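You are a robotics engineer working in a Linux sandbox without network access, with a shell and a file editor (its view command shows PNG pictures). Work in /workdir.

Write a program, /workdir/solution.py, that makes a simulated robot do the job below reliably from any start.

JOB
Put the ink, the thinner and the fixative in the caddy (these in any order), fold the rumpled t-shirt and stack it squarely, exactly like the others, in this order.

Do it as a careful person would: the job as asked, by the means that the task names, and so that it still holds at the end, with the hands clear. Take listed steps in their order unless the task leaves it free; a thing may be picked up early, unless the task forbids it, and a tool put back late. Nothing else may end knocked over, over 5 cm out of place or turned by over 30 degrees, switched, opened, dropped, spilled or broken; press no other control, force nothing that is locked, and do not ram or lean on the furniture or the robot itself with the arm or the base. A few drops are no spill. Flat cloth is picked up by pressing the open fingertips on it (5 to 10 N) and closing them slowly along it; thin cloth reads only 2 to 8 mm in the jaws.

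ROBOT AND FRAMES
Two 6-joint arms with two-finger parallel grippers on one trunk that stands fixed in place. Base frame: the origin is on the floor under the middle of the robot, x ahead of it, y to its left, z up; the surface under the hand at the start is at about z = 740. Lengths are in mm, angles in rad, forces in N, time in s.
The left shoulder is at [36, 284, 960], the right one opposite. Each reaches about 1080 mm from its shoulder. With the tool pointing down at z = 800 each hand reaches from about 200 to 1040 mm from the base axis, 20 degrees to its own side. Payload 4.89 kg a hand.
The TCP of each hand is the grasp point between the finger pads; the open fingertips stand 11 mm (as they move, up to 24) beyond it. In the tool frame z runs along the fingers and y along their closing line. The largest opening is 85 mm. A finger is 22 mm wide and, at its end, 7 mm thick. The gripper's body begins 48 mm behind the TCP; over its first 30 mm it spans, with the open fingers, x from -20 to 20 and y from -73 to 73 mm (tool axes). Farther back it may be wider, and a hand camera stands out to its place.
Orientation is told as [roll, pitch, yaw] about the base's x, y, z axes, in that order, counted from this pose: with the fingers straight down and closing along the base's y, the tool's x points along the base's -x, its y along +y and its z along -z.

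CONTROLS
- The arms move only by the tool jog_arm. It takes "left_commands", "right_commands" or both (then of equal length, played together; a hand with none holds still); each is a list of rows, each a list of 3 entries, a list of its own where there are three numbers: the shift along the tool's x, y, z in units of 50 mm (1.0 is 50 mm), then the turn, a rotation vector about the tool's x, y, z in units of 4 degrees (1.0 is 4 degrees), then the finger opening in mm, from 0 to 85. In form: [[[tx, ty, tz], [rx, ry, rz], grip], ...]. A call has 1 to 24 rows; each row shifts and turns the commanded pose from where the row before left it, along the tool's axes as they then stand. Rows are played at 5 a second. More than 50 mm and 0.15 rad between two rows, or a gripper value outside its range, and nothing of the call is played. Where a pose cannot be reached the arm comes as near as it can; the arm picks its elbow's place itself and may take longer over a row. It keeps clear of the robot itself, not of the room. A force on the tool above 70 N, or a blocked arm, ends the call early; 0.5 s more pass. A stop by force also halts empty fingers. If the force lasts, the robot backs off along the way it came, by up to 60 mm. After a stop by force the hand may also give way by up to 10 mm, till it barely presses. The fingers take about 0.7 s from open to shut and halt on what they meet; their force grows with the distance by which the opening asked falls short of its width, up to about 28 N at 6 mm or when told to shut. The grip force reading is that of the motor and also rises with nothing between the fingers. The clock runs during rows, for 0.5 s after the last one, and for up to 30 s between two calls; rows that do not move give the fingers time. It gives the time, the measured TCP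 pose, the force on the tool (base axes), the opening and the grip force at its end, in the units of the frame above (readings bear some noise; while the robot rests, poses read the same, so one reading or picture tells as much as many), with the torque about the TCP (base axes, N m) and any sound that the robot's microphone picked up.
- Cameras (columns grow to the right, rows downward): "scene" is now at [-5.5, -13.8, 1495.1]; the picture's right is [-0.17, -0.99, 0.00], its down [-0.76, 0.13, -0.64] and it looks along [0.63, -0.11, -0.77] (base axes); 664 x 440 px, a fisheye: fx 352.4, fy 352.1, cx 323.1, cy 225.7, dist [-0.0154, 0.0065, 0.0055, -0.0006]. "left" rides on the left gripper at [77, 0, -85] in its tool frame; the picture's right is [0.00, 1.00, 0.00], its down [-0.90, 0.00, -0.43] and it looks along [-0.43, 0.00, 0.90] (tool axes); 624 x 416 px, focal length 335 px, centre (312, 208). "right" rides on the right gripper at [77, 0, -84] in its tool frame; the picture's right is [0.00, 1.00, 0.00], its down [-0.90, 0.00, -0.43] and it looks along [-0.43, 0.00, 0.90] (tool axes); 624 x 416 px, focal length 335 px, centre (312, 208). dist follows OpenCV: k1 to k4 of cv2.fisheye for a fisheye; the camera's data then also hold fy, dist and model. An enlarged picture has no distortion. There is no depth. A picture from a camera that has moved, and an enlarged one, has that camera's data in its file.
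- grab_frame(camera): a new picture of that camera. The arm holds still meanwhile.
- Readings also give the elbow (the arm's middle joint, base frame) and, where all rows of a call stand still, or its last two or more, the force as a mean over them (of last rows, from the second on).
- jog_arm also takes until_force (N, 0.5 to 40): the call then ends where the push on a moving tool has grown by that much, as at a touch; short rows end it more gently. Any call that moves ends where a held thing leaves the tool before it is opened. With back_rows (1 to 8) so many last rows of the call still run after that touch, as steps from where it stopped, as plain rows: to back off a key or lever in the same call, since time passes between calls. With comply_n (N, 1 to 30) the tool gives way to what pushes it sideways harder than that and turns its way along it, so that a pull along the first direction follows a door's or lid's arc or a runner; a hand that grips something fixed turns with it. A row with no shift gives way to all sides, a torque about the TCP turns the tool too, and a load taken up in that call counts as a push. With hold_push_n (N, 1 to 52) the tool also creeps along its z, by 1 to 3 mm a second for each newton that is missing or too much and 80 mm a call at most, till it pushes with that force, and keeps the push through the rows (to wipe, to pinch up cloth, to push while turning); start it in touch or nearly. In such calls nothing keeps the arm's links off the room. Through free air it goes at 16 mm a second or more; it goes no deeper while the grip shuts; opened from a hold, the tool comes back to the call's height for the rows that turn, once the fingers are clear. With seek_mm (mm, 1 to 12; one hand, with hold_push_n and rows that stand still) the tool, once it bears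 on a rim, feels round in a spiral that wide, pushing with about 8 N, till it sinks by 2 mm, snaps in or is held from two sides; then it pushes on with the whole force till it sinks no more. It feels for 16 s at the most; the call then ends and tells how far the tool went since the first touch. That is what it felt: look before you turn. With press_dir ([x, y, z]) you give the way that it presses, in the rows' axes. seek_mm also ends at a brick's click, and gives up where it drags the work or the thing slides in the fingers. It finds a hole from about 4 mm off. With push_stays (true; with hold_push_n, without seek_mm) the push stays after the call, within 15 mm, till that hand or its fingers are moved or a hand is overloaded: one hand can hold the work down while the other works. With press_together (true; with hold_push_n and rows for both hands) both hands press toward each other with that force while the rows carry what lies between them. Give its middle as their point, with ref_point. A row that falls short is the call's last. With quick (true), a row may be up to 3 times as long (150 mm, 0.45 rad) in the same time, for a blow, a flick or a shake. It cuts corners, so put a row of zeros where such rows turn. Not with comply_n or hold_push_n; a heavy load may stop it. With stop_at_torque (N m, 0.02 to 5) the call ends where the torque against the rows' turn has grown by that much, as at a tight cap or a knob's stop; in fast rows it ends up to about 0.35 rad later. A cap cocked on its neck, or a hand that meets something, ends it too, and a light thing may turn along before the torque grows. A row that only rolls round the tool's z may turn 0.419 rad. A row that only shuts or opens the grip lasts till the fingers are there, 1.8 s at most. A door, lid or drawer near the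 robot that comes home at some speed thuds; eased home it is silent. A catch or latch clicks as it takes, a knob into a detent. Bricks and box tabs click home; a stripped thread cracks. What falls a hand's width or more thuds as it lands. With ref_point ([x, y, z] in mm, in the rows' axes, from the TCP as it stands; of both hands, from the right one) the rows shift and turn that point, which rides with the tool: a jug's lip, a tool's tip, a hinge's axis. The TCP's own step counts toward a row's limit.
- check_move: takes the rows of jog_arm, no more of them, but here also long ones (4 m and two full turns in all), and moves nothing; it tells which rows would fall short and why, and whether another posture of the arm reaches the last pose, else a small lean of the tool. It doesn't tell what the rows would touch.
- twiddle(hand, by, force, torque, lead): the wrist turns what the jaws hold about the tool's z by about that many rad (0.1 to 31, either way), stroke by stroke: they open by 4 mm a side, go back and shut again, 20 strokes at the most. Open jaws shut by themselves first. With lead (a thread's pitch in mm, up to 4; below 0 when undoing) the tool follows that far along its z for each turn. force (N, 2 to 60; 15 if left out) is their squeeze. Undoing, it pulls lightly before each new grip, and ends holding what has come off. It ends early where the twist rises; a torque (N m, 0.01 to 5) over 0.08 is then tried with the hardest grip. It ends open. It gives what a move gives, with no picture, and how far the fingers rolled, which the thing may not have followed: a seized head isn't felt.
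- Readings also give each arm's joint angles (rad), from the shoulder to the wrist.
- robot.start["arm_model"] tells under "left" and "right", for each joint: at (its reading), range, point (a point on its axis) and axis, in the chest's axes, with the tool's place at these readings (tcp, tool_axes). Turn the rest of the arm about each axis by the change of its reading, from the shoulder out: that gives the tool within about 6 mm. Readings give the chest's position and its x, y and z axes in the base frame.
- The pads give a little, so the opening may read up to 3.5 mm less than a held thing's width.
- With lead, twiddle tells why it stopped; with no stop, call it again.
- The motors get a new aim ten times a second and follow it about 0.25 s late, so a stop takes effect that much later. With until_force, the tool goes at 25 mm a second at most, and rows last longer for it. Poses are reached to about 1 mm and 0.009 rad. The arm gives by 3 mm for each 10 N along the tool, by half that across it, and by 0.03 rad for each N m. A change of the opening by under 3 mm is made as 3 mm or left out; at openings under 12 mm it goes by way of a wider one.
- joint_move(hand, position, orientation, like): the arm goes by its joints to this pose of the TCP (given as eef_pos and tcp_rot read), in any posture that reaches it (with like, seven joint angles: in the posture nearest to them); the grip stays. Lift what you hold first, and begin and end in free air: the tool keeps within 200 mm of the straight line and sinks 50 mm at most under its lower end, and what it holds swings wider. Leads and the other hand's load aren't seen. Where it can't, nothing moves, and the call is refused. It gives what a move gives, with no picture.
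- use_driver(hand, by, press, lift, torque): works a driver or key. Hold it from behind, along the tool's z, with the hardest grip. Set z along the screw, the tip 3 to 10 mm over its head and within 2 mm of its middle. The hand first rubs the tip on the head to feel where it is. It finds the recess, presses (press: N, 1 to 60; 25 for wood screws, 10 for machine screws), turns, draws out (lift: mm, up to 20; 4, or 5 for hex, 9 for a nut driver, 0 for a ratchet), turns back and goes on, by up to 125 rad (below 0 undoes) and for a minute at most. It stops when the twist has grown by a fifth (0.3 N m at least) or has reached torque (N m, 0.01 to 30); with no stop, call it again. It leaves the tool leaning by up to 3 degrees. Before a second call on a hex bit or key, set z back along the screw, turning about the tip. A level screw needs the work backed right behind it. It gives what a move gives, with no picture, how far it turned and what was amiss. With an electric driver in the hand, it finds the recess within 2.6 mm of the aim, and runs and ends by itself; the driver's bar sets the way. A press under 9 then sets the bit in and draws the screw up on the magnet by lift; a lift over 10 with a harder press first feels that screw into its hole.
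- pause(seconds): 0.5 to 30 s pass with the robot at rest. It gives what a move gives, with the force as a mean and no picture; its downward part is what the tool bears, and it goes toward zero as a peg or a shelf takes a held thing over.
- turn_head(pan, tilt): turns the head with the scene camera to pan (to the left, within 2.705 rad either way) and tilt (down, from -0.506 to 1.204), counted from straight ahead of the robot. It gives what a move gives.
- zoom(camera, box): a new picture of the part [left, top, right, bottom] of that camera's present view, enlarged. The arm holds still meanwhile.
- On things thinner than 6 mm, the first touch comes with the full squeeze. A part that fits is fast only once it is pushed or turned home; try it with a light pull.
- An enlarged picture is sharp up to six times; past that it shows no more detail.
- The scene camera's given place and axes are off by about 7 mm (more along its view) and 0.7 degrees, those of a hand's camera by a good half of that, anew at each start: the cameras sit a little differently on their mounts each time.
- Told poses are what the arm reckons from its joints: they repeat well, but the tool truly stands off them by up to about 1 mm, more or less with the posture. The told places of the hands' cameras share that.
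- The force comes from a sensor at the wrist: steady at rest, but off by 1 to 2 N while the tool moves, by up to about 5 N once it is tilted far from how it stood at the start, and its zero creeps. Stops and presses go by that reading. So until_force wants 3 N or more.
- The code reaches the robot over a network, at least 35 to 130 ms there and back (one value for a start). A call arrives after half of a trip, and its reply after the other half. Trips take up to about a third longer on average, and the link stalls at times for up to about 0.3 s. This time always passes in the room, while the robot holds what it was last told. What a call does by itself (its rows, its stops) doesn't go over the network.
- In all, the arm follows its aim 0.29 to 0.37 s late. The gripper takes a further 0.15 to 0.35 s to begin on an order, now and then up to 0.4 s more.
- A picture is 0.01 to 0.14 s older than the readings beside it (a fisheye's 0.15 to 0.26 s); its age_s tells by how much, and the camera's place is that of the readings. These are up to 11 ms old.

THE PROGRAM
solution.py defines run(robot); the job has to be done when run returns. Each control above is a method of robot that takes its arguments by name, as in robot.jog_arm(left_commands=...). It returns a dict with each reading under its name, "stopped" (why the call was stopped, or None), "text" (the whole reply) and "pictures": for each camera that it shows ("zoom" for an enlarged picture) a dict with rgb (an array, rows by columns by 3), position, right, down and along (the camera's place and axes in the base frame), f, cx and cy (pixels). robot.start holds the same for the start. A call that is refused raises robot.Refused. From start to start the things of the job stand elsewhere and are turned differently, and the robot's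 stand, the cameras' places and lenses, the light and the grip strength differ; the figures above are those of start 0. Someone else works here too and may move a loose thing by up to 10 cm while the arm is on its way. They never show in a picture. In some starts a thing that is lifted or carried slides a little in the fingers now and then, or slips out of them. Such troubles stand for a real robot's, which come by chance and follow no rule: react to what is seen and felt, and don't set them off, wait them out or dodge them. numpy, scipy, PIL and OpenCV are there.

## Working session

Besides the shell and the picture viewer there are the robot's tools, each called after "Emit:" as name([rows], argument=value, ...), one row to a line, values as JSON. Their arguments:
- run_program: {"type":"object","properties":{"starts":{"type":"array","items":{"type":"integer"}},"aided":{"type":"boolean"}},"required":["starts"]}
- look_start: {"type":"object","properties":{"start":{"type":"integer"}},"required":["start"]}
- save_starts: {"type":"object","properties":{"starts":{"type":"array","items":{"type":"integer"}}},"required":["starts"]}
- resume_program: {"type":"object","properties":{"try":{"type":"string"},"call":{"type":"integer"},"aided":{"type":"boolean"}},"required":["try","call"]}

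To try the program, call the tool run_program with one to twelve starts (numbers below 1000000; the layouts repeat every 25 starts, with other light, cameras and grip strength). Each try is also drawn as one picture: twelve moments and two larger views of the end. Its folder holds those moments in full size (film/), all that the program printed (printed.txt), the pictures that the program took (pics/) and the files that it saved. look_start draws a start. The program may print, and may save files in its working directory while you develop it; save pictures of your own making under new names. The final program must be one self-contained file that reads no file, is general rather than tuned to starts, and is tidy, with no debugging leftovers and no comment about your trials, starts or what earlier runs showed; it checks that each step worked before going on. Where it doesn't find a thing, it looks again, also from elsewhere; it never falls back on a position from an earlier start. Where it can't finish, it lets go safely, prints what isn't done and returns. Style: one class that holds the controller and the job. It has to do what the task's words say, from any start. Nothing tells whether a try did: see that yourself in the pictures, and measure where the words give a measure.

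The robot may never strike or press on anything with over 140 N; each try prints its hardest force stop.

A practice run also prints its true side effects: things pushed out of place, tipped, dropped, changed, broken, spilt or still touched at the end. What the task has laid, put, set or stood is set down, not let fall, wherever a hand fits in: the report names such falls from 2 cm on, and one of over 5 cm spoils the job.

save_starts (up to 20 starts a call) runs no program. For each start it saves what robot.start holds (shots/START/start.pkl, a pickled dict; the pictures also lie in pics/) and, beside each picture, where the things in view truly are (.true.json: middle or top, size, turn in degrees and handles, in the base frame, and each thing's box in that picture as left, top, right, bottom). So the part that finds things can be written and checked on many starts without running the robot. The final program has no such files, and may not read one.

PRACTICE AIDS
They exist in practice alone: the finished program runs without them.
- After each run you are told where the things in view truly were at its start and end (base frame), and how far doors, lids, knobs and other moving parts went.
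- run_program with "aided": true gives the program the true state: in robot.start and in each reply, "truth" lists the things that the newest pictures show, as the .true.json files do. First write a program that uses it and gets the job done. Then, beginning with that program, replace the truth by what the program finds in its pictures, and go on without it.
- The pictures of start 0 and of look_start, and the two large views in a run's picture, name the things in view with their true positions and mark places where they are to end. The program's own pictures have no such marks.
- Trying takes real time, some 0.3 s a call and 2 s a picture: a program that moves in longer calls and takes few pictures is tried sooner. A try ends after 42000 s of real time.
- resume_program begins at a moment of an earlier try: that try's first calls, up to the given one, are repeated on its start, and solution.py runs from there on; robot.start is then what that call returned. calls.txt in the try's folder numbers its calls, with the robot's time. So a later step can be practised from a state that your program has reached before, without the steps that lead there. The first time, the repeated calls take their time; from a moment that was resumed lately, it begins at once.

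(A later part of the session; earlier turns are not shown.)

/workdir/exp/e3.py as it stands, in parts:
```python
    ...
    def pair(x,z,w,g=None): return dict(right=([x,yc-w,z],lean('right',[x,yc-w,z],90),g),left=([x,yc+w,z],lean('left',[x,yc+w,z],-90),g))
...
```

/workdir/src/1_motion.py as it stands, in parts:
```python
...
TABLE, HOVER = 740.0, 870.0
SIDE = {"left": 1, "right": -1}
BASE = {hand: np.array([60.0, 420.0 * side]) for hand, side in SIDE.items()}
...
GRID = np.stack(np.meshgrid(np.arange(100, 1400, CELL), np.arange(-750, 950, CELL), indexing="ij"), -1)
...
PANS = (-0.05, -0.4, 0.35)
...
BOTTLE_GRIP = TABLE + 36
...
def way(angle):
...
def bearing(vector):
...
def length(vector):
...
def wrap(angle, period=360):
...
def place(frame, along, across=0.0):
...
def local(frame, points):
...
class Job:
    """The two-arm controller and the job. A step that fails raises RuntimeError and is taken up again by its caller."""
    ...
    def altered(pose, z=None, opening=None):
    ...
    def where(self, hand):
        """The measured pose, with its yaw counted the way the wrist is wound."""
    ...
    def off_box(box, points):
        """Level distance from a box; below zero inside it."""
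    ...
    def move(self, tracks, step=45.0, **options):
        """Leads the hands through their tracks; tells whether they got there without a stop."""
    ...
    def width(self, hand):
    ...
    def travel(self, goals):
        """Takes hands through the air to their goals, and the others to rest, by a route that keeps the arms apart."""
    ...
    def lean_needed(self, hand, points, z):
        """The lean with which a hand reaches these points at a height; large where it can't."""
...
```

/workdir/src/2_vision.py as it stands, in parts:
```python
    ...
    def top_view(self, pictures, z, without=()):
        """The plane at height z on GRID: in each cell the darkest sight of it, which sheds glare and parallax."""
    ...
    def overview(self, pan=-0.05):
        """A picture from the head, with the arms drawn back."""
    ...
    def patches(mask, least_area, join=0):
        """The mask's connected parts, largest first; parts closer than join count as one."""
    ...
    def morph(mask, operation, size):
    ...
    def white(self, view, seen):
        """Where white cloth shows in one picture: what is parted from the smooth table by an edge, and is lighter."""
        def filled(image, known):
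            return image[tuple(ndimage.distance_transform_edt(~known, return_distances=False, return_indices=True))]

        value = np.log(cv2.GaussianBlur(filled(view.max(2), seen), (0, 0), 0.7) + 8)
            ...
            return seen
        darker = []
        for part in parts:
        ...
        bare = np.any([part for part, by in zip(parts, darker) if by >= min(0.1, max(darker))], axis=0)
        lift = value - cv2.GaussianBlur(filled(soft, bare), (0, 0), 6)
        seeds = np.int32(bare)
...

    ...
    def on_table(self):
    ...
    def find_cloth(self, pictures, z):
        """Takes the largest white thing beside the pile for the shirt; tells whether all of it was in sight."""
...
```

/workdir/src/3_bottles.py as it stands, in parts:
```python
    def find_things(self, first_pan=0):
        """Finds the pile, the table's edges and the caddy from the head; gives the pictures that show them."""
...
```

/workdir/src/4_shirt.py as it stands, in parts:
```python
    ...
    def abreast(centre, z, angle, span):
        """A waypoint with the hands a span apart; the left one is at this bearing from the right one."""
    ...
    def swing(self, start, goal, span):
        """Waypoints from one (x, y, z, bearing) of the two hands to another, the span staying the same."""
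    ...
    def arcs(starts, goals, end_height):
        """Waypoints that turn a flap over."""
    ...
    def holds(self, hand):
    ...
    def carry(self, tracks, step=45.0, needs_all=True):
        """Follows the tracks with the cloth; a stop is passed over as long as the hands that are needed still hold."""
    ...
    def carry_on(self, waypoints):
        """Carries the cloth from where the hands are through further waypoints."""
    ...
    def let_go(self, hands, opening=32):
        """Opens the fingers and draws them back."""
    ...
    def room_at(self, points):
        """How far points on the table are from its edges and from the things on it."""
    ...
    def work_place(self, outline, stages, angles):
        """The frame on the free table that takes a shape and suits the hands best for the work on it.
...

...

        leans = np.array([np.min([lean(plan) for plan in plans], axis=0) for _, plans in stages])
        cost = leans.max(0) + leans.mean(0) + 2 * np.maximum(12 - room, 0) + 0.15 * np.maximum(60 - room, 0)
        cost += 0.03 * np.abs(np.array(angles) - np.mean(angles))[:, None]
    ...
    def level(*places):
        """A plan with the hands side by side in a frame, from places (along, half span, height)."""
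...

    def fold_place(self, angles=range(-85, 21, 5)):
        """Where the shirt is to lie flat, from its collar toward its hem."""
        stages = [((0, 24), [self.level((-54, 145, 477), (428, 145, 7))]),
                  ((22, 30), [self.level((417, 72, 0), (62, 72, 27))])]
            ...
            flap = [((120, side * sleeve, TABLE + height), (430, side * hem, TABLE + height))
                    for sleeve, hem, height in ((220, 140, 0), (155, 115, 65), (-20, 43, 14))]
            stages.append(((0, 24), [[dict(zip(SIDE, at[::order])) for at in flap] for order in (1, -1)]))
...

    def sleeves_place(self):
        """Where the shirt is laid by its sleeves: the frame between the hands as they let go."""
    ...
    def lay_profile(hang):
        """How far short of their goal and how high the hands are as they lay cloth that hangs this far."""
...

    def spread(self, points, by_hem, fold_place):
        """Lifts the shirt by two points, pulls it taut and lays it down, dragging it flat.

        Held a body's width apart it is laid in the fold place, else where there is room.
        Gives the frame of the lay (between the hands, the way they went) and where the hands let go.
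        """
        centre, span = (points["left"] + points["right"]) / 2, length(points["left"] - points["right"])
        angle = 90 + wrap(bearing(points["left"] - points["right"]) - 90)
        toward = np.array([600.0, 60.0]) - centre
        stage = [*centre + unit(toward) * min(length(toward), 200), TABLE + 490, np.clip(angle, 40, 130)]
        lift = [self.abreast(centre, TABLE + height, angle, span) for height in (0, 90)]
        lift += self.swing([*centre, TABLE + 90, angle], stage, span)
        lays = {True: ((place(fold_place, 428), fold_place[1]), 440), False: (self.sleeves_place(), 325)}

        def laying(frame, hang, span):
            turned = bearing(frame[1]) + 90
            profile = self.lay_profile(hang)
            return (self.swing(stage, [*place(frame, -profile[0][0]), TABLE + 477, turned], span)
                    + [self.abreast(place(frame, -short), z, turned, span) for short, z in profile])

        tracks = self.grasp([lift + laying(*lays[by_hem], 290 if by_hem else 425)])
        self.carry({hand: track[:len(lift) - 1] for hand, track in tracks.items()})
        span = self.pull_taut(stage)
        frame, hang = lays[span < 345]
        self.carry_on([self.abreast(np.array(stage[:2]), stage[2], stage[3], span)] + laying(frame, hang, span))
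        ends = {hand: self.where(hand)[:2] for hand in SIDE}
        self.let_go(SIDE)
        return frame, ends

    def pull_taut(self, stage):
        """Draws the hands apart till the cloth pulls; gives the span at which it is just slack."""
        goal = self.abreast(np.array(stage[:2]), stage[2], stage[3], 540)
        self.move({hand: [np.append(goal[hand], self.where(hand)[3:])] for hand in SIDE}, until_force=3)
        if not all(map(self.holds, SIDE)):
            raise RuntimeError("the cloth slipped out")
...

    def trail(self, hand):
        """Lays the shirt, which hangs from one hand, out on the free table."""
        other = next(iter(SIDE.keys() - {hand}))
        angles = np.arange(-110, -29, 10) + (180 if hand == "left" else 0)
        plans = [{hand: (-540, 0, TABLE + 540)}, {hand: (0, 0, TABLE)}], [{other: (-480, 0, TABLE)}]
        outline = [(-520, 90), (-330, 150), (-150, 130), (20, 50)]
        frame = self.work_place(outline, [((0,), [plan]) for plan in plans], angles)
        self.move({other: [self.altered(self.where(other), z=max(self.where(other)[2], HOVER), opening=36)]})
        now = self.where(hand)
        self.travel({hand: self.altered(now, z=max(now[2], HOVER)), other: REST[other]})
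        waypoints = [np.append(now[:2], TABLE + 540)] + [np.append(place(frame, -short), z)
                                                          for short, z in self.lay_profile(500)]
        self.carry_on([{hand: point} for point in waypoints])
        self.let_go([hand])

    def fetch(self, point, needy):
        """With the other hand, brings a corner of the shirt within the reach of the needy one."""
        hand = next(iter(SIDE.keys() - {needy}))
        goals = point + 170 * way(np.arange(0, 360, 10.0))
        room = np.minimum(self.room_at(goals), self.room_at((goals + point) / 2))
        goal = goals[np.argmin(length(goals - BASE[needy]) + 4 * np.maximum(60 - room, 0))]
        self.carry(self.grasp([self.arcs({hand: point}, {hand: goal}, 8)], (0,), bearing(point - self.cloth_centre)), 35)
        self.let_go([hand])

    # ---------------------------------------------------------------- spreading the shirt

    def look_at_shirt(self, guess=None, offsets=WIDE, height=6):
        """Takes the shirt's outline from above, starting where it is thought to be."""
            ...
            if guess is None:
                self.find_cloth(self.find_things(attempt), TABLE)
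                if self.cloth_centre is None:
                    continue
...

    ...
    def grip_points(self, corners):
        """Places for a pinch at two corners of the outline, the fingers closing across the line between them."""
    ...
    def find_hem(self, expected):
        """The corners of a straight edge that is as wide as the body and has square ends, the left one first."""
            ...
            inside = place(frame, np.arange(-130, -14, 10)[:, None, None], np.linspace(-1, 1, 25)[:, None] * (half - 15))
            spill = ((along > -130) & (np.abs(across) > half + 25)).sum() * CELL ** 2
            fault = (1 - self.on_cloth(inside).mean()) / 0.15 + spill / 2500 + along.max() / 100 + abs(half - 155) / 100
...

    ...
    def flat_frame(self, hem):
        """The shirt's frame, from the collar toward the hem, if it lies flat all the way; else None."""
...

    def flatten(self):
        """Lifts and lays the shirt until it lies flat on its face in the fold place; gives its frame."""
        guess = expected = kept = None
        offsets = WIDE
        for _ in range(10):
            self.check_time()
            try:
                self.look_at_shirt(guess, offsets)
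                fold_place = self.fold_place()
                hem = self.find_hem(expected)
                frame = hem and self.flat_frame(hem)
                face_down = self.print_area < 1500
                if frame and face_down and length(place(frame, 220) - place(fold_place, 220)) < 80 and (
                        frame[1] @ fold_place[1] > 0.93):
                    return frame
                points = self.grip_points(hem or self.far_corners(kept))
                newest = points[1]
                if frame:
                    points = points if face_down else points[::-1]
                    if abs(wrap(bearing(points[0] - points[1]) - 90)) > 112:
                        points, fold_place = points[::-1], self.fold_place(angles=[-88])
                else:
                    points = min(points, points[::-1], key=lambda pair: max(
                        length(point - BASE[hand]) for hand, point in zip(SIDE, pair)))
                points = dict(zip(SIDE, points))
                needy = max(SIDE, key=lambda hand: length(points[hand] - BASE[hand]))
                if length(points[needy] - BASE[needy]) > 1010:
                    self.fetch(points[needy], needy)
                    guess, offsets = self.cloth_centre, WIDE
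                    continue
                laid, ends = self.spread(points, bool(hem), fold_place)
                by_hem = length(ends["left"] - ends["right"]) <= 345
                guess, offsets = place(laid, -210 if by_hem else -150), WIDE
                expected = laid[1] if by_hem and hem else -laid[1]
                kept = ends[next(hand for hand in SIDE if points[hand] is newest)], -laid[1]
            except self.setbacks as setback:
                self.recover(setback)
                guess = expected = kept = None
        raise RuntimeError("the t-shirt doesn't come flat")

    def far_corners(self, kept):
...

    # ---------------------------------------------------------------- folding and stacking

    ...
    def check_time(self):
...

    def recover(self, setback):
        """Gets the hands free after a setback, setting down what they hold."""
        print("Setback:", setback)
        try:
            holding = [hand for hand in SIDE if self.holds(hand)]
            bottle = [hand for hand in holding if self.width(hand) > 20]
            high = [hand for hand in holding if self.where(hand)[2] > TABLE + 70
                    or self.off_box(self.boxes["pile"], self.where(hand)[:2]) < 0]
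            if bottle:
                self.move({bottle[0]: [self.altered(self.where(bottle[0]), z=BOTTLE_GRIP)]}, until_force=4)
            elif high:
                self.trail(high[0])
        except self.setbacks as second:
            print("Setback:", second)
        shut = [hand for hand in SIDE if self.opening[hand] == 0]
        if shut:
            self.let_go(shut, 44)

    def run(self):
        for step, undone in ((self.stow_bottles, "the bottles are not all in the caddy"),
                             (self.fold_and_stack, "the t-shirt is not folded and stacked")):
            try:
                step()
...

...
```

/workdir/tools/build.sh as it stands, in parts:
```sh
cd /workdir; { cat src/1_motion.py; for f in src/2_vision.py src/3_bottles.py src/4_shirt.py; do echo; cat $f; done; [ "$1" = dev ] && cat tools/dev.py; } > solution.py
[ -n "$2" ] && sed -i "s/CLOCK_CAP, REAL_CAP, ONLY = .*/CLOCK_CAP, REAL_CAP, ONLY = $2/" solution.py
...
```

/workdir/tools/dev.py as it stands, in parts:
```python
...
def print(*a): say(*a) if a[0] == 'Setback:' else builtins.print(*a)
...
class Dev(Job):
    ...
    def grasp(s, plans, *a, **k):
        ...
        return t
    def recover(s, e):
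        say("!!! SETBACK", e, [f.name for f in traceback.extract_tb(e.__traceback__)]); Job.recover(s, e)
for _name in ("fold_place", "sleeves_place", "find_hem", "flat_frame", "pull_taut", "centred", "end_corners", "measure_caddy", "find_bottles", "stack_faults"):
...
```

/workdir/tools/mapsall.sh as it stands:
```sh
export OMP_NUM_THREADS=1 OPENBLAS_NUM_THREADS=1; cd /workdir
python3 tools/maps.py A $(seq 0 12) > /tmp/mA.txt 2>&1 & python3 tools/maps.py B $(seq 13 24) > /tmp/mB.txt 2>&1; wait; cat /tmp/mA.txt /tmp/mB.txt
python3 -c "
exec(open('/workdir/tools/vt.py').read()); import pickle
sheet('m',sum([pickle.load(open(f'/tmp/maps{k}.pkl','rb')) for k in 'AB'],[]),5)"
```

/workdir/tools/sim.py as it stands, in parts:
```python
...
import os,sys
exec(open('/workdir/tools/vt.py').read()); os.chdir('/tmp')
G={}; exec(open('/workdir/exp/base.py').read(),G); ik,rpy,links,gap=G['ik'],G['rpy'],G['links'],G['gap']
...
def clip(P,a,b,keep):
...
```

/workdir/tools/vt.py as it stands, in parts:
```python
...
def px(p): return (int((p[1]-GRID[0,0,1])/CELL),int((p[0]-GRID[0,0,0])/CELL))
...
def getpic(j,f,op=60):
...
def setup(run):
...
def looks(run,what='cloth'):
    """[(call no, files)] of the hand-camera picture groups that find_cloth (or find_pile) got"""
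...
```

View /workdir/view/m.png

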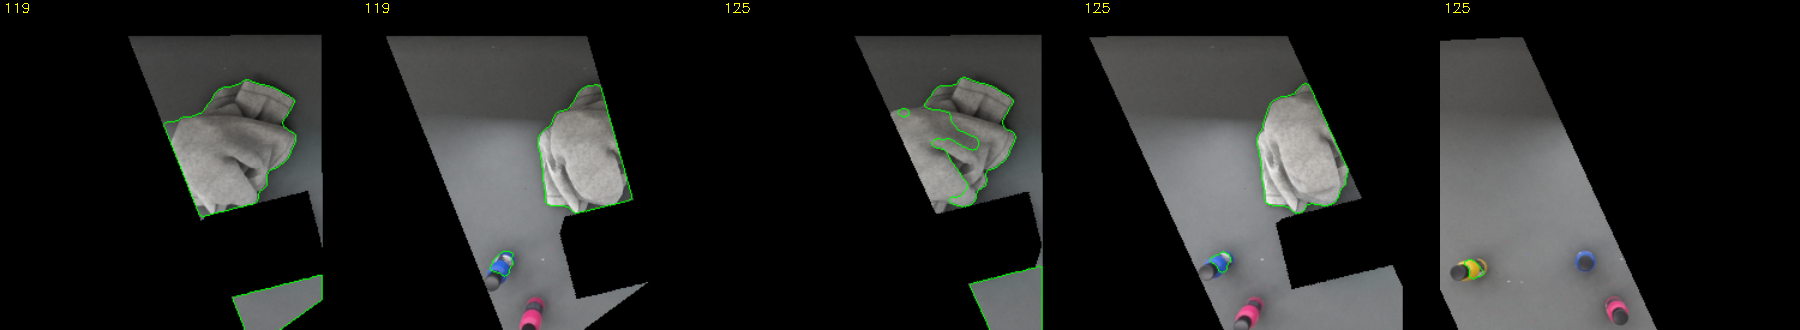

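```bash
cd /workdir && cat > /tmp/t2.py <<'E'
exec(open('/workdir/tools/vt.py').read())
import pickle
rows=[]
for st in (25,26,27,28,30,31,32,34,38,41,44,47):
  run=f'009_start{st}'; j,T=setup(run)
  for n,F in looks(run)[:4]:
    P=[getpic(j,f) for f in F]; j.find_cloth(P,746)
    if j.cloth_centre is None: continue
    hull=np.zeros(GRID.shape[:2],np.uint8); cv2.fillPoly(hull,[np.int32([px(p) for p in j.outline])],1)
    for p in P:
        view,seen=j.top_view([p],746,without=('pile','caddy')); seen&=j.on_table()
        if not seen.any(): continue
        w=ndimage.find_objects(np.uint8(seen))[0]; view,seen,C=view[w],seen[w],hull[w]>0
        def filled(image, known): return image[tuple(ndimage.distance_transform_edt(~known, return_distances=False, return_indices=True))]
        value = np.log(cv2.GaussianBlur(filled(view.max(2), seen), (0, 0), 0.7) + 8); soft = cv2.GaussianBlur(value, (0, 0), 0.9)
        smooth = cv2.morphologyEx(soft - cv2.GaussianBlur(soft, (0, 0), 3), cv2.MORPH_GRADIENT, np.ones((5, 5))) < 0.06
        for part in j.patches(j.morph(seen & smooth, cv2.MORPH_OPEN, 10), 3000):
            ring = seen & j.morph(part, cv2.MORPH_DILATE, 50) & ~j.morph(part, cv2.MORPH_DILATE, 24)
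            d=(soft-filled(soft,part))[ring]; q=np.percentile(d,[25,50,75]) if ring.any() else np.zeros(3)
            tex=np.median(np.abs(value-cv2.GaussianBlur(value,(0,0),2))[part])
            rows.append((st,n,C[part].mean(),part.sum()*4,ring.sum()*4,*q,tex*1000))
R_=np.array(rows); np.set_printoptions(precision=2)
A=R_[R_[:,2]>.5]; B=R_[R_[:,2]<=.5]
print(len(A),len(B)); print('cloth, highest p75'); print(A[np.argsort(-A[:,7])[:10]]); print('table lowest p50'); print(B[np.argsort(B[:,6])[:40]])
E
python3 /tmp/t2.py
```

```text
102 154
cloth, highest p75
[[   27.     119.       1.    3536.    2776.      -0.17    -0.       0.08     7.58]
 [   41.     119.       0.99  9612.    6220.      -0.43    -0.19     0.07    11.01]
 [   25.     166.       1.    6684.    4348.      -0.19    -0.08     0.05    10.11]
 [   32.     119.       0.99  8400.    5092.      -0.37    -0.13     0.04    10.73]
 [   25.     153.       1.   75856.   12232.      -0.3     -0.1      0.04    10.77]
 [   34.     128.       1.    9108.    6480.      -0.5     -0.19     0.01    10.34]
 [   41.     145.       1.    4408.    4720.      -0.42    -0.08    -0.       8.95]
 [   28.     119.       0.98 10400.    5920.      -0.32    -0.18    -0.      10.47]
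 [   44.     159.       1.   28960.    7600.      -0.31    -0.11    -0.       5.53]
 [   27.     119.       1.   10880.    7376.      -0.34    -0.21    -0.       6.19]]
table lowest p50
[[    34.      128.        0.     4728.     4176.       -0.69     -0.59     -0.49     15.21]
 [    34.      128.        0.     3888.     4084.       -0.63     -0.56     -0.51     21.04]
 [    34.      175.        0.     3712.     4000.       -0.58     -0.54     -0.48     25.27]
 [    34.      162.        0.     4336.     4024.       -0.55     -0.5      -0.44     20.93]
 [    41.      125.        0.36   7612.     5432.       -0.51     -0.26     -0.11     10.84]
 [    41.      125.        0.     7316.     5848.       -0.38     -0.12      0.18     10.53]
 [    41.      125.        0.    15900.       40.       -0.04     -0.04     -0.03      3.48]
 [    32.      132.        0.    12616.       56.       -0.01     -0.        0.02      5.18]
 [    41.      119.        0.     9804.        0.        0.        0.        0.        2.93]
 [    44.      125.        0.     7132.      104.        0.02      0.04      0.06      3.37]
 [    41.      125.        0.   210448.     3040.       -0.35      0.07      0.32      3.08]
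 [    44.      159.        0.    29416.     3648.       -0.15      0.07      0.38      1.63]
 [    30.      153.        0.    56664.     6416.       -0.19      0.13      0.38      2.86]
 [    44.      142.        0.    49428.     4372.       -0.09      0.14      0.43      1.47]
 [    38.      153.        0.     7844.     1100.       -0.03      0.14      0.54      5.34]
 [    31.      161.        0.   154972.     3536.       -0.1       0.15      0.38      5.67]
 [    47.      119.        0.     9524.     2420.       -0.05      0.17      0.38      4.04]
 [    31.      152.        0.   154572.     3424.       -0.07      0.18      0.4       5.34]
 [    31.      170.        0.   151788.     4100.       -0.06      0.2       0.4       4.86]
 [    41.      166.        0.   121632.     9080.       -0.08      0.2       0.43      3.48]
 [    28.      138.        0.   164516.     8724.       -0.12      0.21      0.44      1.72]
 [    27.      151.        0.   196512.     8916.       -0.04      0.22      0.41      3.58]
 [    27.      134.        0.    80640.     9908.       -0.04      0.23      0.34      4.02]
 [    27.      119.        0.    37804.     6196.       -0.06      0.23      0.39      4.69]
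 [    41.      119.        0.    91552.     7768.       -0.01      0.24      0.42      3.76]
 [    41.      145.        0.   124140.    13416.       -0.04      0.24      0.5       3.12]
 [    27.      119.        0.    92600.    10780.        0.04      0.24      0.36      3.9 ]
 [    47.      119.        0.    15340.     2856.       -0.01      0.24      0.43      4.44]
 [    28.      155.        0.   171816.     8800.       -0.06      0.24      0.46      1.75]
 [    27.      134.        0.   136188.     9820.        0.06      0.25      0.37      3.48]
 [    47.      158.        0.    87384.     4592.       -0.08      0.25      0.43      2.68]
 [    32.      150.        0.   131120.    10912.       -0.01      0.26      0.46      3.2 ]
 [    47.      119.        0.    36172.     6092.        0.03      0.27      0.41      3.58]
 [    27.      151.        0.   146016.     9804.        0.03      0.27      0.42      3.71]
 [    38.      153.        0.    72688.     4508.        0.        0.27      0.51      3.06]
 [    32.      132.        0.    65204.     5968.        0.02      0.27      0.42      4.52]
 [    32.      150.        0.    64832.     5916.       -0.03      0.27      0.49      3.29]
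 [    41.      166.        0.   222080.     6628.        0.06      0.27      0.52      3.41]
 [    44.      159.        0.    66148.     7708.       -0.        0.28      0.45      2.2 ]
 [    26.      136.        0.   100728.     8160.       -0.        0.28      0.5       3.24]]
```

```bash
cd /workdir && python3 - <<'E'
s=open('src/2_vision.py').read()
old=s[s.index("        darker = []"):s.index("        lift = value")]
new='''        contrasts = []
        for part in parts:
            ring = seen & self.morph(part, cv2.MORPH_DILATE, 50) & ~self.morph(part, cv2.MORPH_DILATE, 24)
            contrasts.append(np.percentile((soft - filled(soft, part))[ring], [25, 75]) if ring.any() else (0, 0))
        darker, lighter = np.transpose(contrasts)
        bare = np.any(np.array(parts)[(lighter >= min(0.25, lighter.max())) | (darker > -0.08)], axis=0)
'''
s=s.replace(old,new); open('src/2_vision.py','w').write(s)
E
python3 /tmp/tc.py 330 009:41 009:28 009:47 009:44 009:34 009:32:0,1 009:25 2>&1 | tail -20
```

```text
41 [ 246.1 -347.9] -0.1 [ 247.  -349.3] 0.3 806.0 [152.9 140.3]
28 [ 254.7 -340.4] 0.2 [ 245.8 -353.1] -0.1 810.0 [142.6 159.6]
47 [ 205.4 -202. ] -0.3 [ 190. -204.] 0.0 814.0 [156. 140.]
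44 [ 244. -350.] -0.0 [ 248. -356.] -0.0 816.0 [142. 139.]
34 [ 205.6 -296.5] 0.3 [ 201.5 -300. ] -0.0 818.0 [147.2 137. ]
32 [ 349.4 -555.5] 0.6 [ 348.1 -545.7] -0.2 792.0 [139.1 162.4]
25 [ 243.7 -298.8] -0.3 [ 254.  -300.8] -0.0 798.0 [134.  158.8]
```

View /workdir/view/m.png

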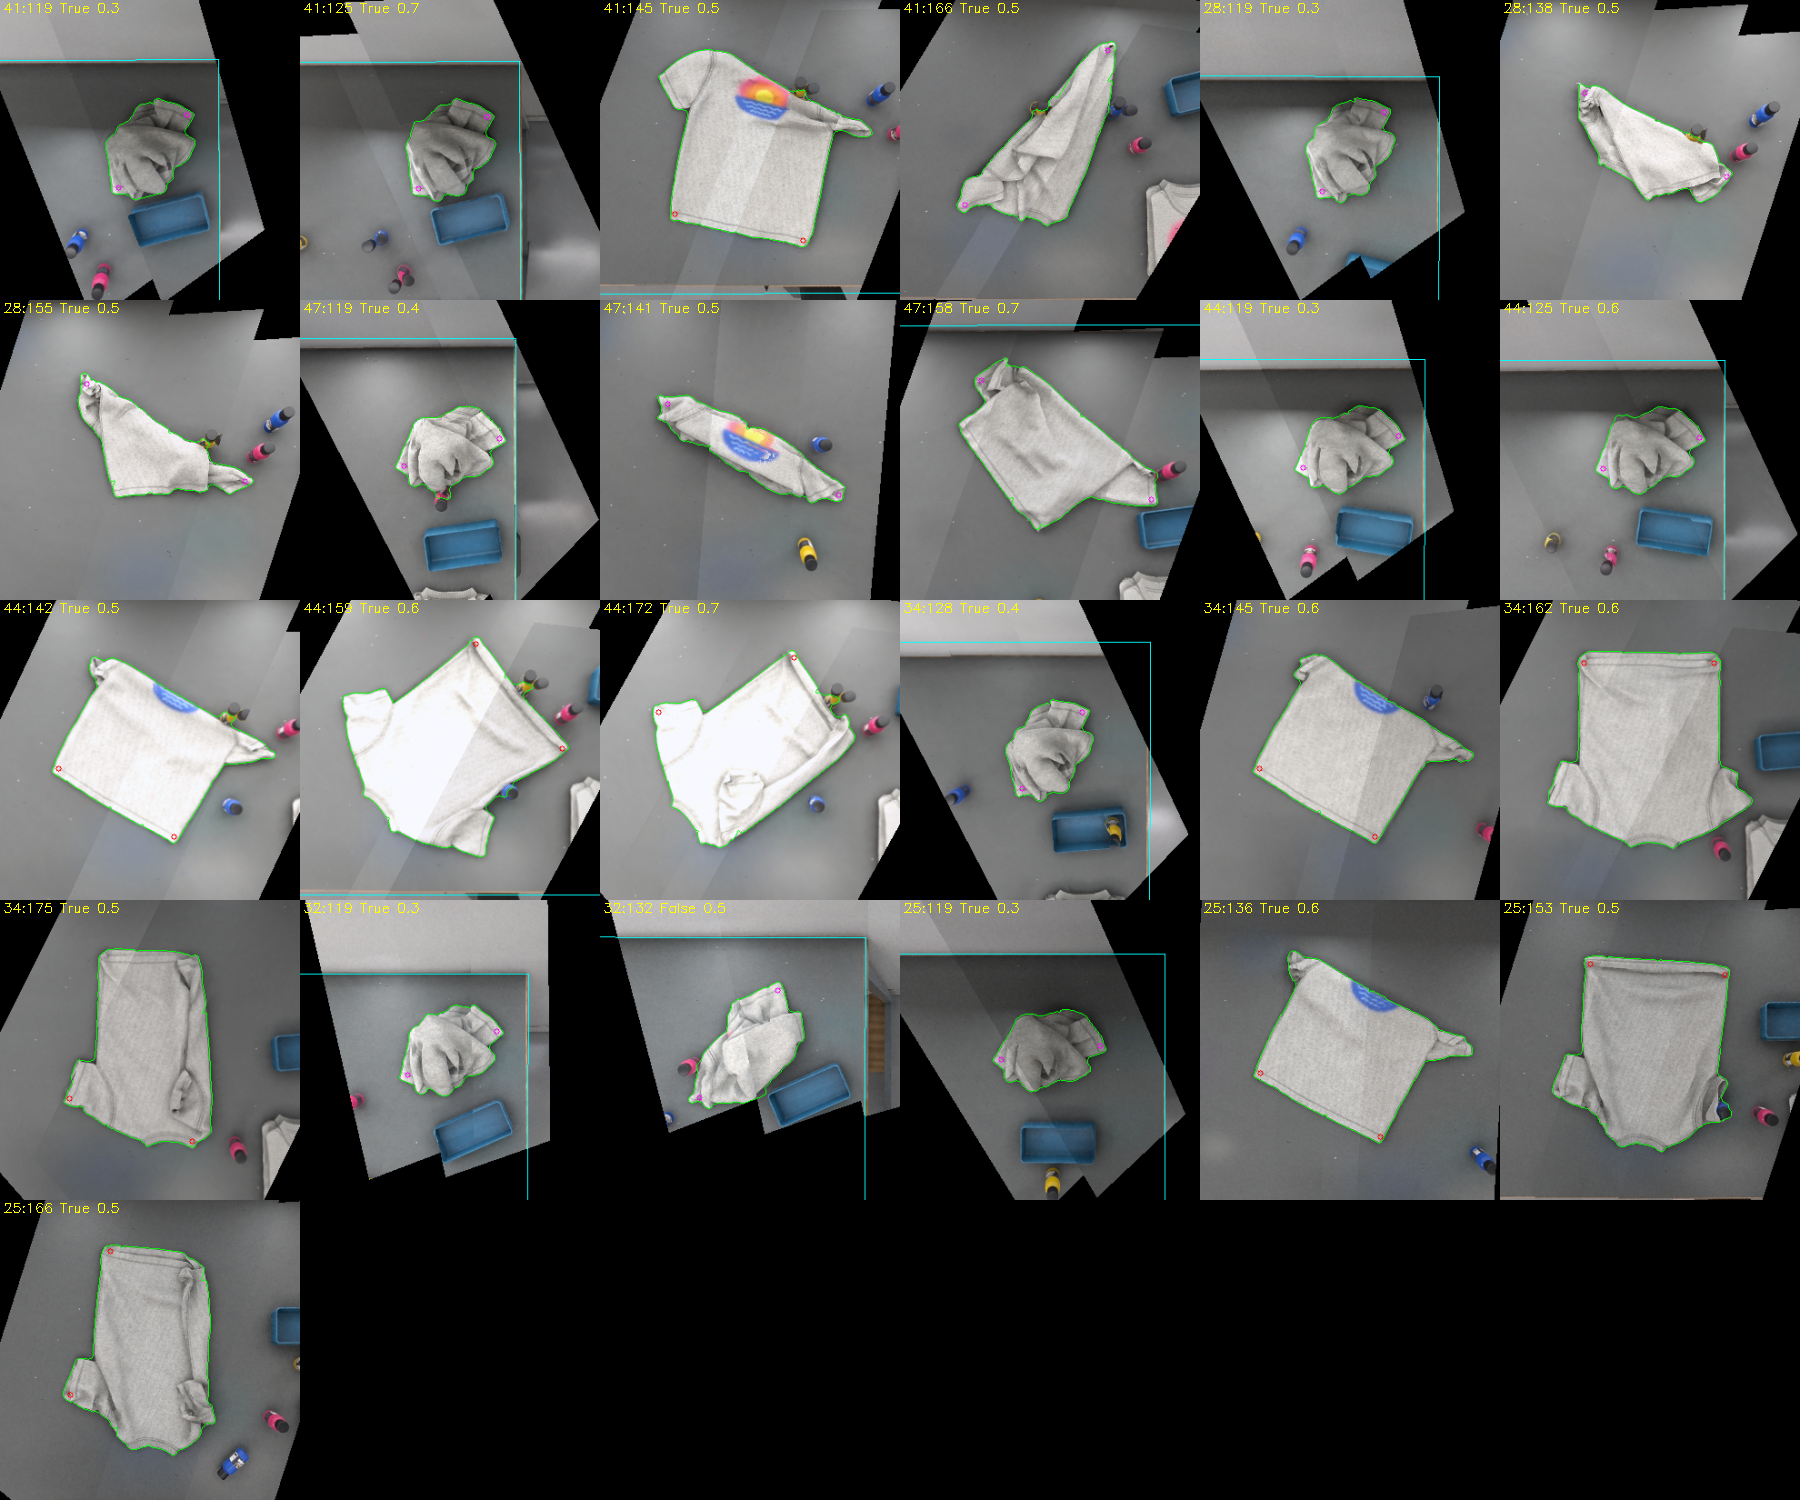

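```bash
cd /workdir && python3 - <<'E'
s=open('src/4_shirt.py').read()
def rep(a,b,cnt=1):
    global s
    assert s.count(a)>=1,a
    s=s.replace(a,b)
def between(a,b,new):
    global s
    i,k=s.index(a),s.index(b); s=s[:i]+new+s[k:]
rep("cost = leans.max(0) + leans.mean(0) + 2 * np.maximum(12 - room, 0) + 0.15 * np.maximum(60 - room, 0)",
    "cost = leans.max(0) + leans.mean(0) + np.interp(room, (-60, -10, 12, 60), (3000, 50, 7, 0))")
rep("def fold_place(self, angles=range(-85, 21, 5)):","def fold_place(self, angles=range(-90, 31, 5)):")
rep("[self.level((-54, 145, 477), (428, 145, 7))]","[self.level((-54, 145, 500), (428, 145, 7))]")
rep("((220, 140, 0), (155, 115, 65), (-20, 43, 14))","((208, 140, 0), (150, 115, 65), (-10, 43, 14))")
between("    def spread(","    def pull_taut",'''    def spread(self, points, by_hem, fold_place):
        """Lifts the shirt by two points, pulls it taut and lays it down, dragging it flat.

        Held a body's width apart it is laid in the fold place, else where there is room.
        Gives the frame of the lay (between the hands, the way they went) and where the hands let go.
        """
        centre, span = (points["left"] + points["right"]) / 2, length(points["left"] - points["right"])
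        angle = 90 + wrap(bearing(points["left"] - points["right"]) - 90)
        lays = {True: ((place(fold_place, 428), fold_place[1]), 440), False: (self.sleeves_place(), 325)}
        frame, hang = lays[by_hem]
        shifts = 190 * way(np.arange(0, 360, 15.0))
        cost = sum(self.lean_needed(hand, point + shifts, TABLE + 500) for hand, point in points.items())
        cost += 0.2 * length(centre + shifts - place(frame, -hang))
        cost += np.maximum(130 - np.minimum(self.room_at(centre + shifts), self.room_at(centre + shifts / 2)), 0)
        stage = [*centre + shifts[cost.argmin()], TABLE + (540 if by_hem else 490), np.clip(angle, 40, 130)]
        lift = [self.abreast(centre, TABLE + height, angle, span) for height in (0, 110)]
        lift += self.swing([*centre, TABLE + 110, angle], stage, span)

        def laying(frame, hang, span):
            turned = bearing(frame[1]) + 90
            profile = self.lay_profile(hang)
            return (self.swing(stage, [*place(frame, -profile[0][0]), stage[2], turned], span)
                    + [self.abreast(place(frame, -short), z, turned, span) for short, z in profile])

        tracks = self.grasp([lift + laying(frame, hang, 290 if by_hem else 410)])
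        self.carry({hand: track[:len(lift) - 1] for hand, track in tracks.items()})
        span = self.pull_taut(stage)
        frame, hang = lays[span < 345]
        self.carry_on([self.abreast(np.array(stage[:2]), stage[2], stage[3], span)] + laying(frame, hang, span))
        ends = [self.where(hand)[:2] for hand in SIDE]
        self.let_go(SIDE)
        return frame, ends

''')
between("    def trail(","    # ---------------------------------------------------------------- spreading",'''    def trail(self, hand):
        """Lays the shirt, which hangs from one hand, out on the free table, with an end toward each hand."""
        other = next(iter(SIDE.keys() - {hand}))
        path = [(-400, 0, TABLE + 540), (-30, 0, TABLE + 40), (0, 0, TABLE + 7)]
        ends = [[dict(zip(SIDE, pair))] for pair in itertools.permutations([(0, 0, TABLE), (-420, 0, TABLE)])]
        stages = [((0,), [[{hand: point} for point in path]]), ((0,), ends)]
        frame = self.work_place([(-470, 110), (-260, 150), (30, 70)], stages, range(-165, 166, 15))
        self.move({other: [self.altered(self.where(other), z=max(self.where(other)[2], HOVER), opening=36)]})
        now = self.where(hand)
        self.travel({hand: self.altered(now, z=max(now[2], HOVER))})
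        self.carry_on([{hand: np.append(now[:2], TABLE + 540)}]
                      + [{hand: np.append(place(frame, along), z)} for along, _, z in path])
        self.let_go([hand])

    def fetch(self, point, needy):
        """Draws a corner of the shirt toward the hand that is to take it."""
        hand = min(SIDE, key=lambda hand: length(point - BASE[hand]))
        goals = point + 170 * way(np.arange(0, 360, 10.0))
        room = np.minimum(self.room_at(goals), self.room_at((goals + point) / 2))
        cost = length(goals - BASE[needy]) + 4 * np.maximum(70 - room, 0) + self.lean_needed(hand, goals, TABLE)
        plan = self.arcs({hand: point}, {hand: goals[cost.argmin()]}, 8)
        self.carry(self.grasp([plan], (0,), bearing(point - self.cloth_centre)), 35)
        self.let_go([hand])

''')
rep("""                self.find_cloth(self.find_things(attempt), TABLE)
""","""                self.find_cloth(self.overview(PANS[attempt % 3]), TABLE)
""")
rep("spill = ((along > -130) & (np.abs(across) > half + 25))","spill = ((along > -100) & (np.abs(across) > half + 25))")
between("    def flatten(","    # ---------------------------------------------------------------- folding and",'''    def flatten(self):
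        """Lifts and lays the shirt until it lies flat on its face in the fold place; gives its frame."""
        guess = expected = last_lay = None
        failures = 0
        for _ in range(14):
            self.check_time()
            try:
                self.look_at_shirt(guess)
                fold_place = self.fold_place()
                hem = self.find_hem(expected)
                frame = hem and self.flat_frame(hem)
                face_down = self.print_area < 1500
                if frame and face_down and length(place(frame, 220) - place(fold_place, 220)) < 80 and (
                        frame[1] @ fold_place[1] > 0.93):
                    return frame
                points = self.grip_points(hem or self.far_corners(last_lay))
                if frame:
                    points = points if face_down else points[::-1]
                    if abs(wrap(bearing(points[0] - points[1]) - 90)) > 112:
                        points, fold_place = points[::-1], self.fold_place(angles=[-88])
                else:
                    points = min(points, points[::-1], key=lambda pair: max(
                        length(point - BASE[hand]) for hand, point in zip(SIDE, pair)))
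                points = dict(zip(SIDE, points))
                needy = max(SIDE, key=lambda hand: length(points[hand] - BASE[hand]))
                if length(points[needy] - BASE[needy]) > 1010 or failures > 1:
                    failures = 0
                    self.fetch(points[needy], needy)
                    guess, last_lay = (self.cloth_centre + self.where_let_go) / 2, None
                    continue
                laid, ends = self.spread(points, bool(hem), fold_place)
                by_hem = length(ends[0] - ends[1]) <= 345
                guess, last_lay, failures = place(laid, -210 if by_hem else -150), (laid, ends), 0
                expected = laid[1] if by_hem and hem else -laid[1]
            except self.setbacks as setback:
                if self.recover(setback):
                    guess = expected = last_lay = None
                    failures = 0
                else:
                    failures += 1
        raise RuntimeError("the t-shirt doesn't come flat")

    def far_corners(self, last_lay):
        """Two corners to lift by: the one that hung lowest and the held one farther from it, or the two farthest apart."""
        corners = self.corners()
        if last_lay is not None:
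            frame, ends = last_lay
            lowest = corners[local(frame, corners)[0].argmin()]
            held = corners[length(corners - max(ends, key=lambda end: length(end - lowest))).argmin()]
            if length(held - lowest) > 200:
                return [held, lowest]
        return list(max(itertools.combinations(corners, 2), key=lambda pair: length(pair[0] - pair[1])))

''')
rep("""                    self.fetch(points[needy], needy)
                    guess, last_lay = (self.cloth_centre + self.where_let_go) / 2, None
""","""                    guess, last_lay = (self.cloth_centre + self.fetch(points[needy], needy)) / 2, None
""")
rep('''        plan = self.arcs({hand: point}, {hand: goals[cost.argmin()]}, 8)
        self.carry(self.grasp([plan], (0,), bearing(point - self.cloth_centre)), 35)
        self.let_go([hand])
''','''        goal = goals[cost.argmin()]
        self.carry(self.grasp([self.arcs({hand: point}, {hand: goal}, 8)], (0,), bearing(point - self.cloth_centre)), 35)
        self.let_go([hand])
        return goal
''')
rep('"""Draws a corner of the shirt toward the hand that is to take it."""','"""Draws a corner of the shirt toward the hand that is to take it; gives its new place."""')
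between("    def recover(","    def run(self)",'''    def recover(self, setback):
        """Gets the hands free after a setback, setting down what they hold; tells whether they had shut on anything."""
        print("Setback:", setback)
        shut = [hand for hand in SIDE if self.opening[hand] == 0]
        holding = [hand for hand in shut if self.holds(hand)]
        bottle = [hand for hand in holding if self.width(hand) > 20]
        high = [hand for hand in holding if self.where(hand)[2] > TABLE + 70
                or self.off_box(self.boxes["pile"], self.where(hand)[:2]) < 0]
        moved = any(self.where(hand)[2] > TABLE + 40 for hand in shut)
        try:
            if bottle:
                self.move({bottle[0]: [self.altered(self.where(bottle[0]), z=BOTTLE_GRIP)]}, until_force=4)
            elif high:
                self.trail(high[0])
        except self.setbacks as second:
            print("Setback:", second)
        shut = [hand for hand in shut if self.opening[hand] == 0]
        if shut:
            self.let_go(shut, 44)
        return moved

''')
rep("tells whether they had shut on anything","tells whether they had lifted it")
open('src/4_shirt.py','w').write(s)
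s=open('tools/dev.py').read(); s=s.replace("; Job.recover(s, e)","; return Job.recover(s, e)"); open('tools/dev.py','w').write(s)
E
bash tools/mapsall.sh
```

```text
0 fold [312.  84.] 30 n 4 1.3 s 71/0 35/22 39/22 24/0 tab 16 | slv [788. 308.] -30 3 31/0 64/0 84
1 fold [340. 280.] -10 n 12 3.0 s 72/0 53/22 36/43 29/0 tab 51 | slv [704. 308.] -20 7 39/0 64/0 87
2 fold [718. 364.] -70 n 9 4.7 s -4/29 0/22 42/36 7/0 tab 9 | slv [1012.  168.] -10 1 55/18 35/0 56
3 fold [340. 224.] -20 n 7 1.4 s 54/0 53/22 59/12 35/0 tab 62 | slv [690. 154.] -30 1 56/0 64/0 79
4 fold [340. 266.] -15 n 22 4.8 s 49/0 51/21 43/26 32/0 tab 57 | slv [732. 280.] -30 5 28/0 64/0 101
5 fold [564.  28.] -5 n 11 4.2 s 56/17 16/27 18/49 36/20 tab 3 | slv [816. 378.] -20 1 67/0 64/0 80
6 fold [368. 252.] 0 n 14 2.8 s 72/0 41/22 27/15 30/13 tab 21 | slv [732. 336.] -20 10 29/0 64/0 93
7 fold [452. 112.] -15 n 1 1.0 s 72/0 53/21 50/23 64/0 tab 91 | slv [788. -42.] -30 1 63/0 64/0 76
8 fold [354. 280.] -15 n 32 6.2 s 43/0 48/21 28/33 30/0 tab 53 | slv [760. 294.] -30 3 34/0 64/0 93
9 fold [382. 154.] 0 n 2 1.1 s 72/0 38/22 30/32 31/2 tab 28 | slv [676. 238.] -30 5 29/23 64/0 117
10 fold [382. 392.] -45 n 3 1.4 s 38/0 27/22 48/24 42/0 tab 43 | slv [746. 252.] -30 3 55/0 64/0 87
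11 fold [298. 364.] 0 n 10 4.1 s 40/2 44/22 -14/39 34/20 tab 2 | slv [802. 392.] -20 3 52/0 64/0 57
12 fold [354. 350.] -45 n 4 1.2 s 32/0 32/22 64/0 38/0 tab 46 | slv [676. 182.] -30 1 53/0 64/0 81
13 fold [396. 266.] 10 n 24 7.2 s 53/20 29/32 14/21 21/0 tab 14 | slv [760. 378.] -20 5 28/0 64/0 91
14 fold [326.  70.] 30 n 2 0.9 s 71/1 35/22 42/21 28/0 tab 24 | slv [788. 322.] -30 3 31/0 64/0 89
15 fold [368. 378.] -45 n 2 1.0 s 41/0 47/22 62/3 36/0 tab 32 | slv [704. 238.] -30 1 34/0 64/0 71
16 fold [368. 168.] -10 n 1 1.1 s 28/0 32/22 56/20 37/0 tab 63 | slv [718. 112.] -30 1 54/0 64/0 79
17 fold [326.  84.] 25 n 10 1.8 s 72/0 46/22 42/23 33/0 tab 29 | slv [774. 280.] -30 5 40/0 64/0 87
18 fold [396. 280.] 0 n 60 15.5 s 66/7 36/23 24/25 19/26 tab 17 | slv [732. 322.] -20 2 52/0 64/0 79
19 fold [396. 308.] -45 n 1 0.8 s 29/0 32/22 64/0 45/0 tab 62 | slv [690. 126.] -30 1 62/0 64/0 72
20 fold [396. 182.] -10 n 21 3.7 s 70/0 53/22 37/29 28/0 tab 48 | slv [760. 140.] -30 1 36/0 64/0 84
21 fold [578. 126.] -10 n 16 7.1 s 54/18 35/27 10/52 25/29 tab 23 | slv [970.   0.] 0 1 68/4 30/0 40
22 fold [382. 350.] -30 n 78 17.9 s 31/0 45/22 42/27 30/0 tab 50 | slv [774. 266.] -30 4 29/0 64/0 82
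23 fold [508.  42.] -5 n 27 8.3 s 69/3 35/21 12/38 11/29 tab 10 | slv [928. -14.] 0 1 72/0 28/0 48
24 fold [382. 182.] -5 n 5 1.3 s 72/0 36/22 29/32 28/0 tab 22 | slv [704. 224.] -30 7 37/0 64/0 86
```

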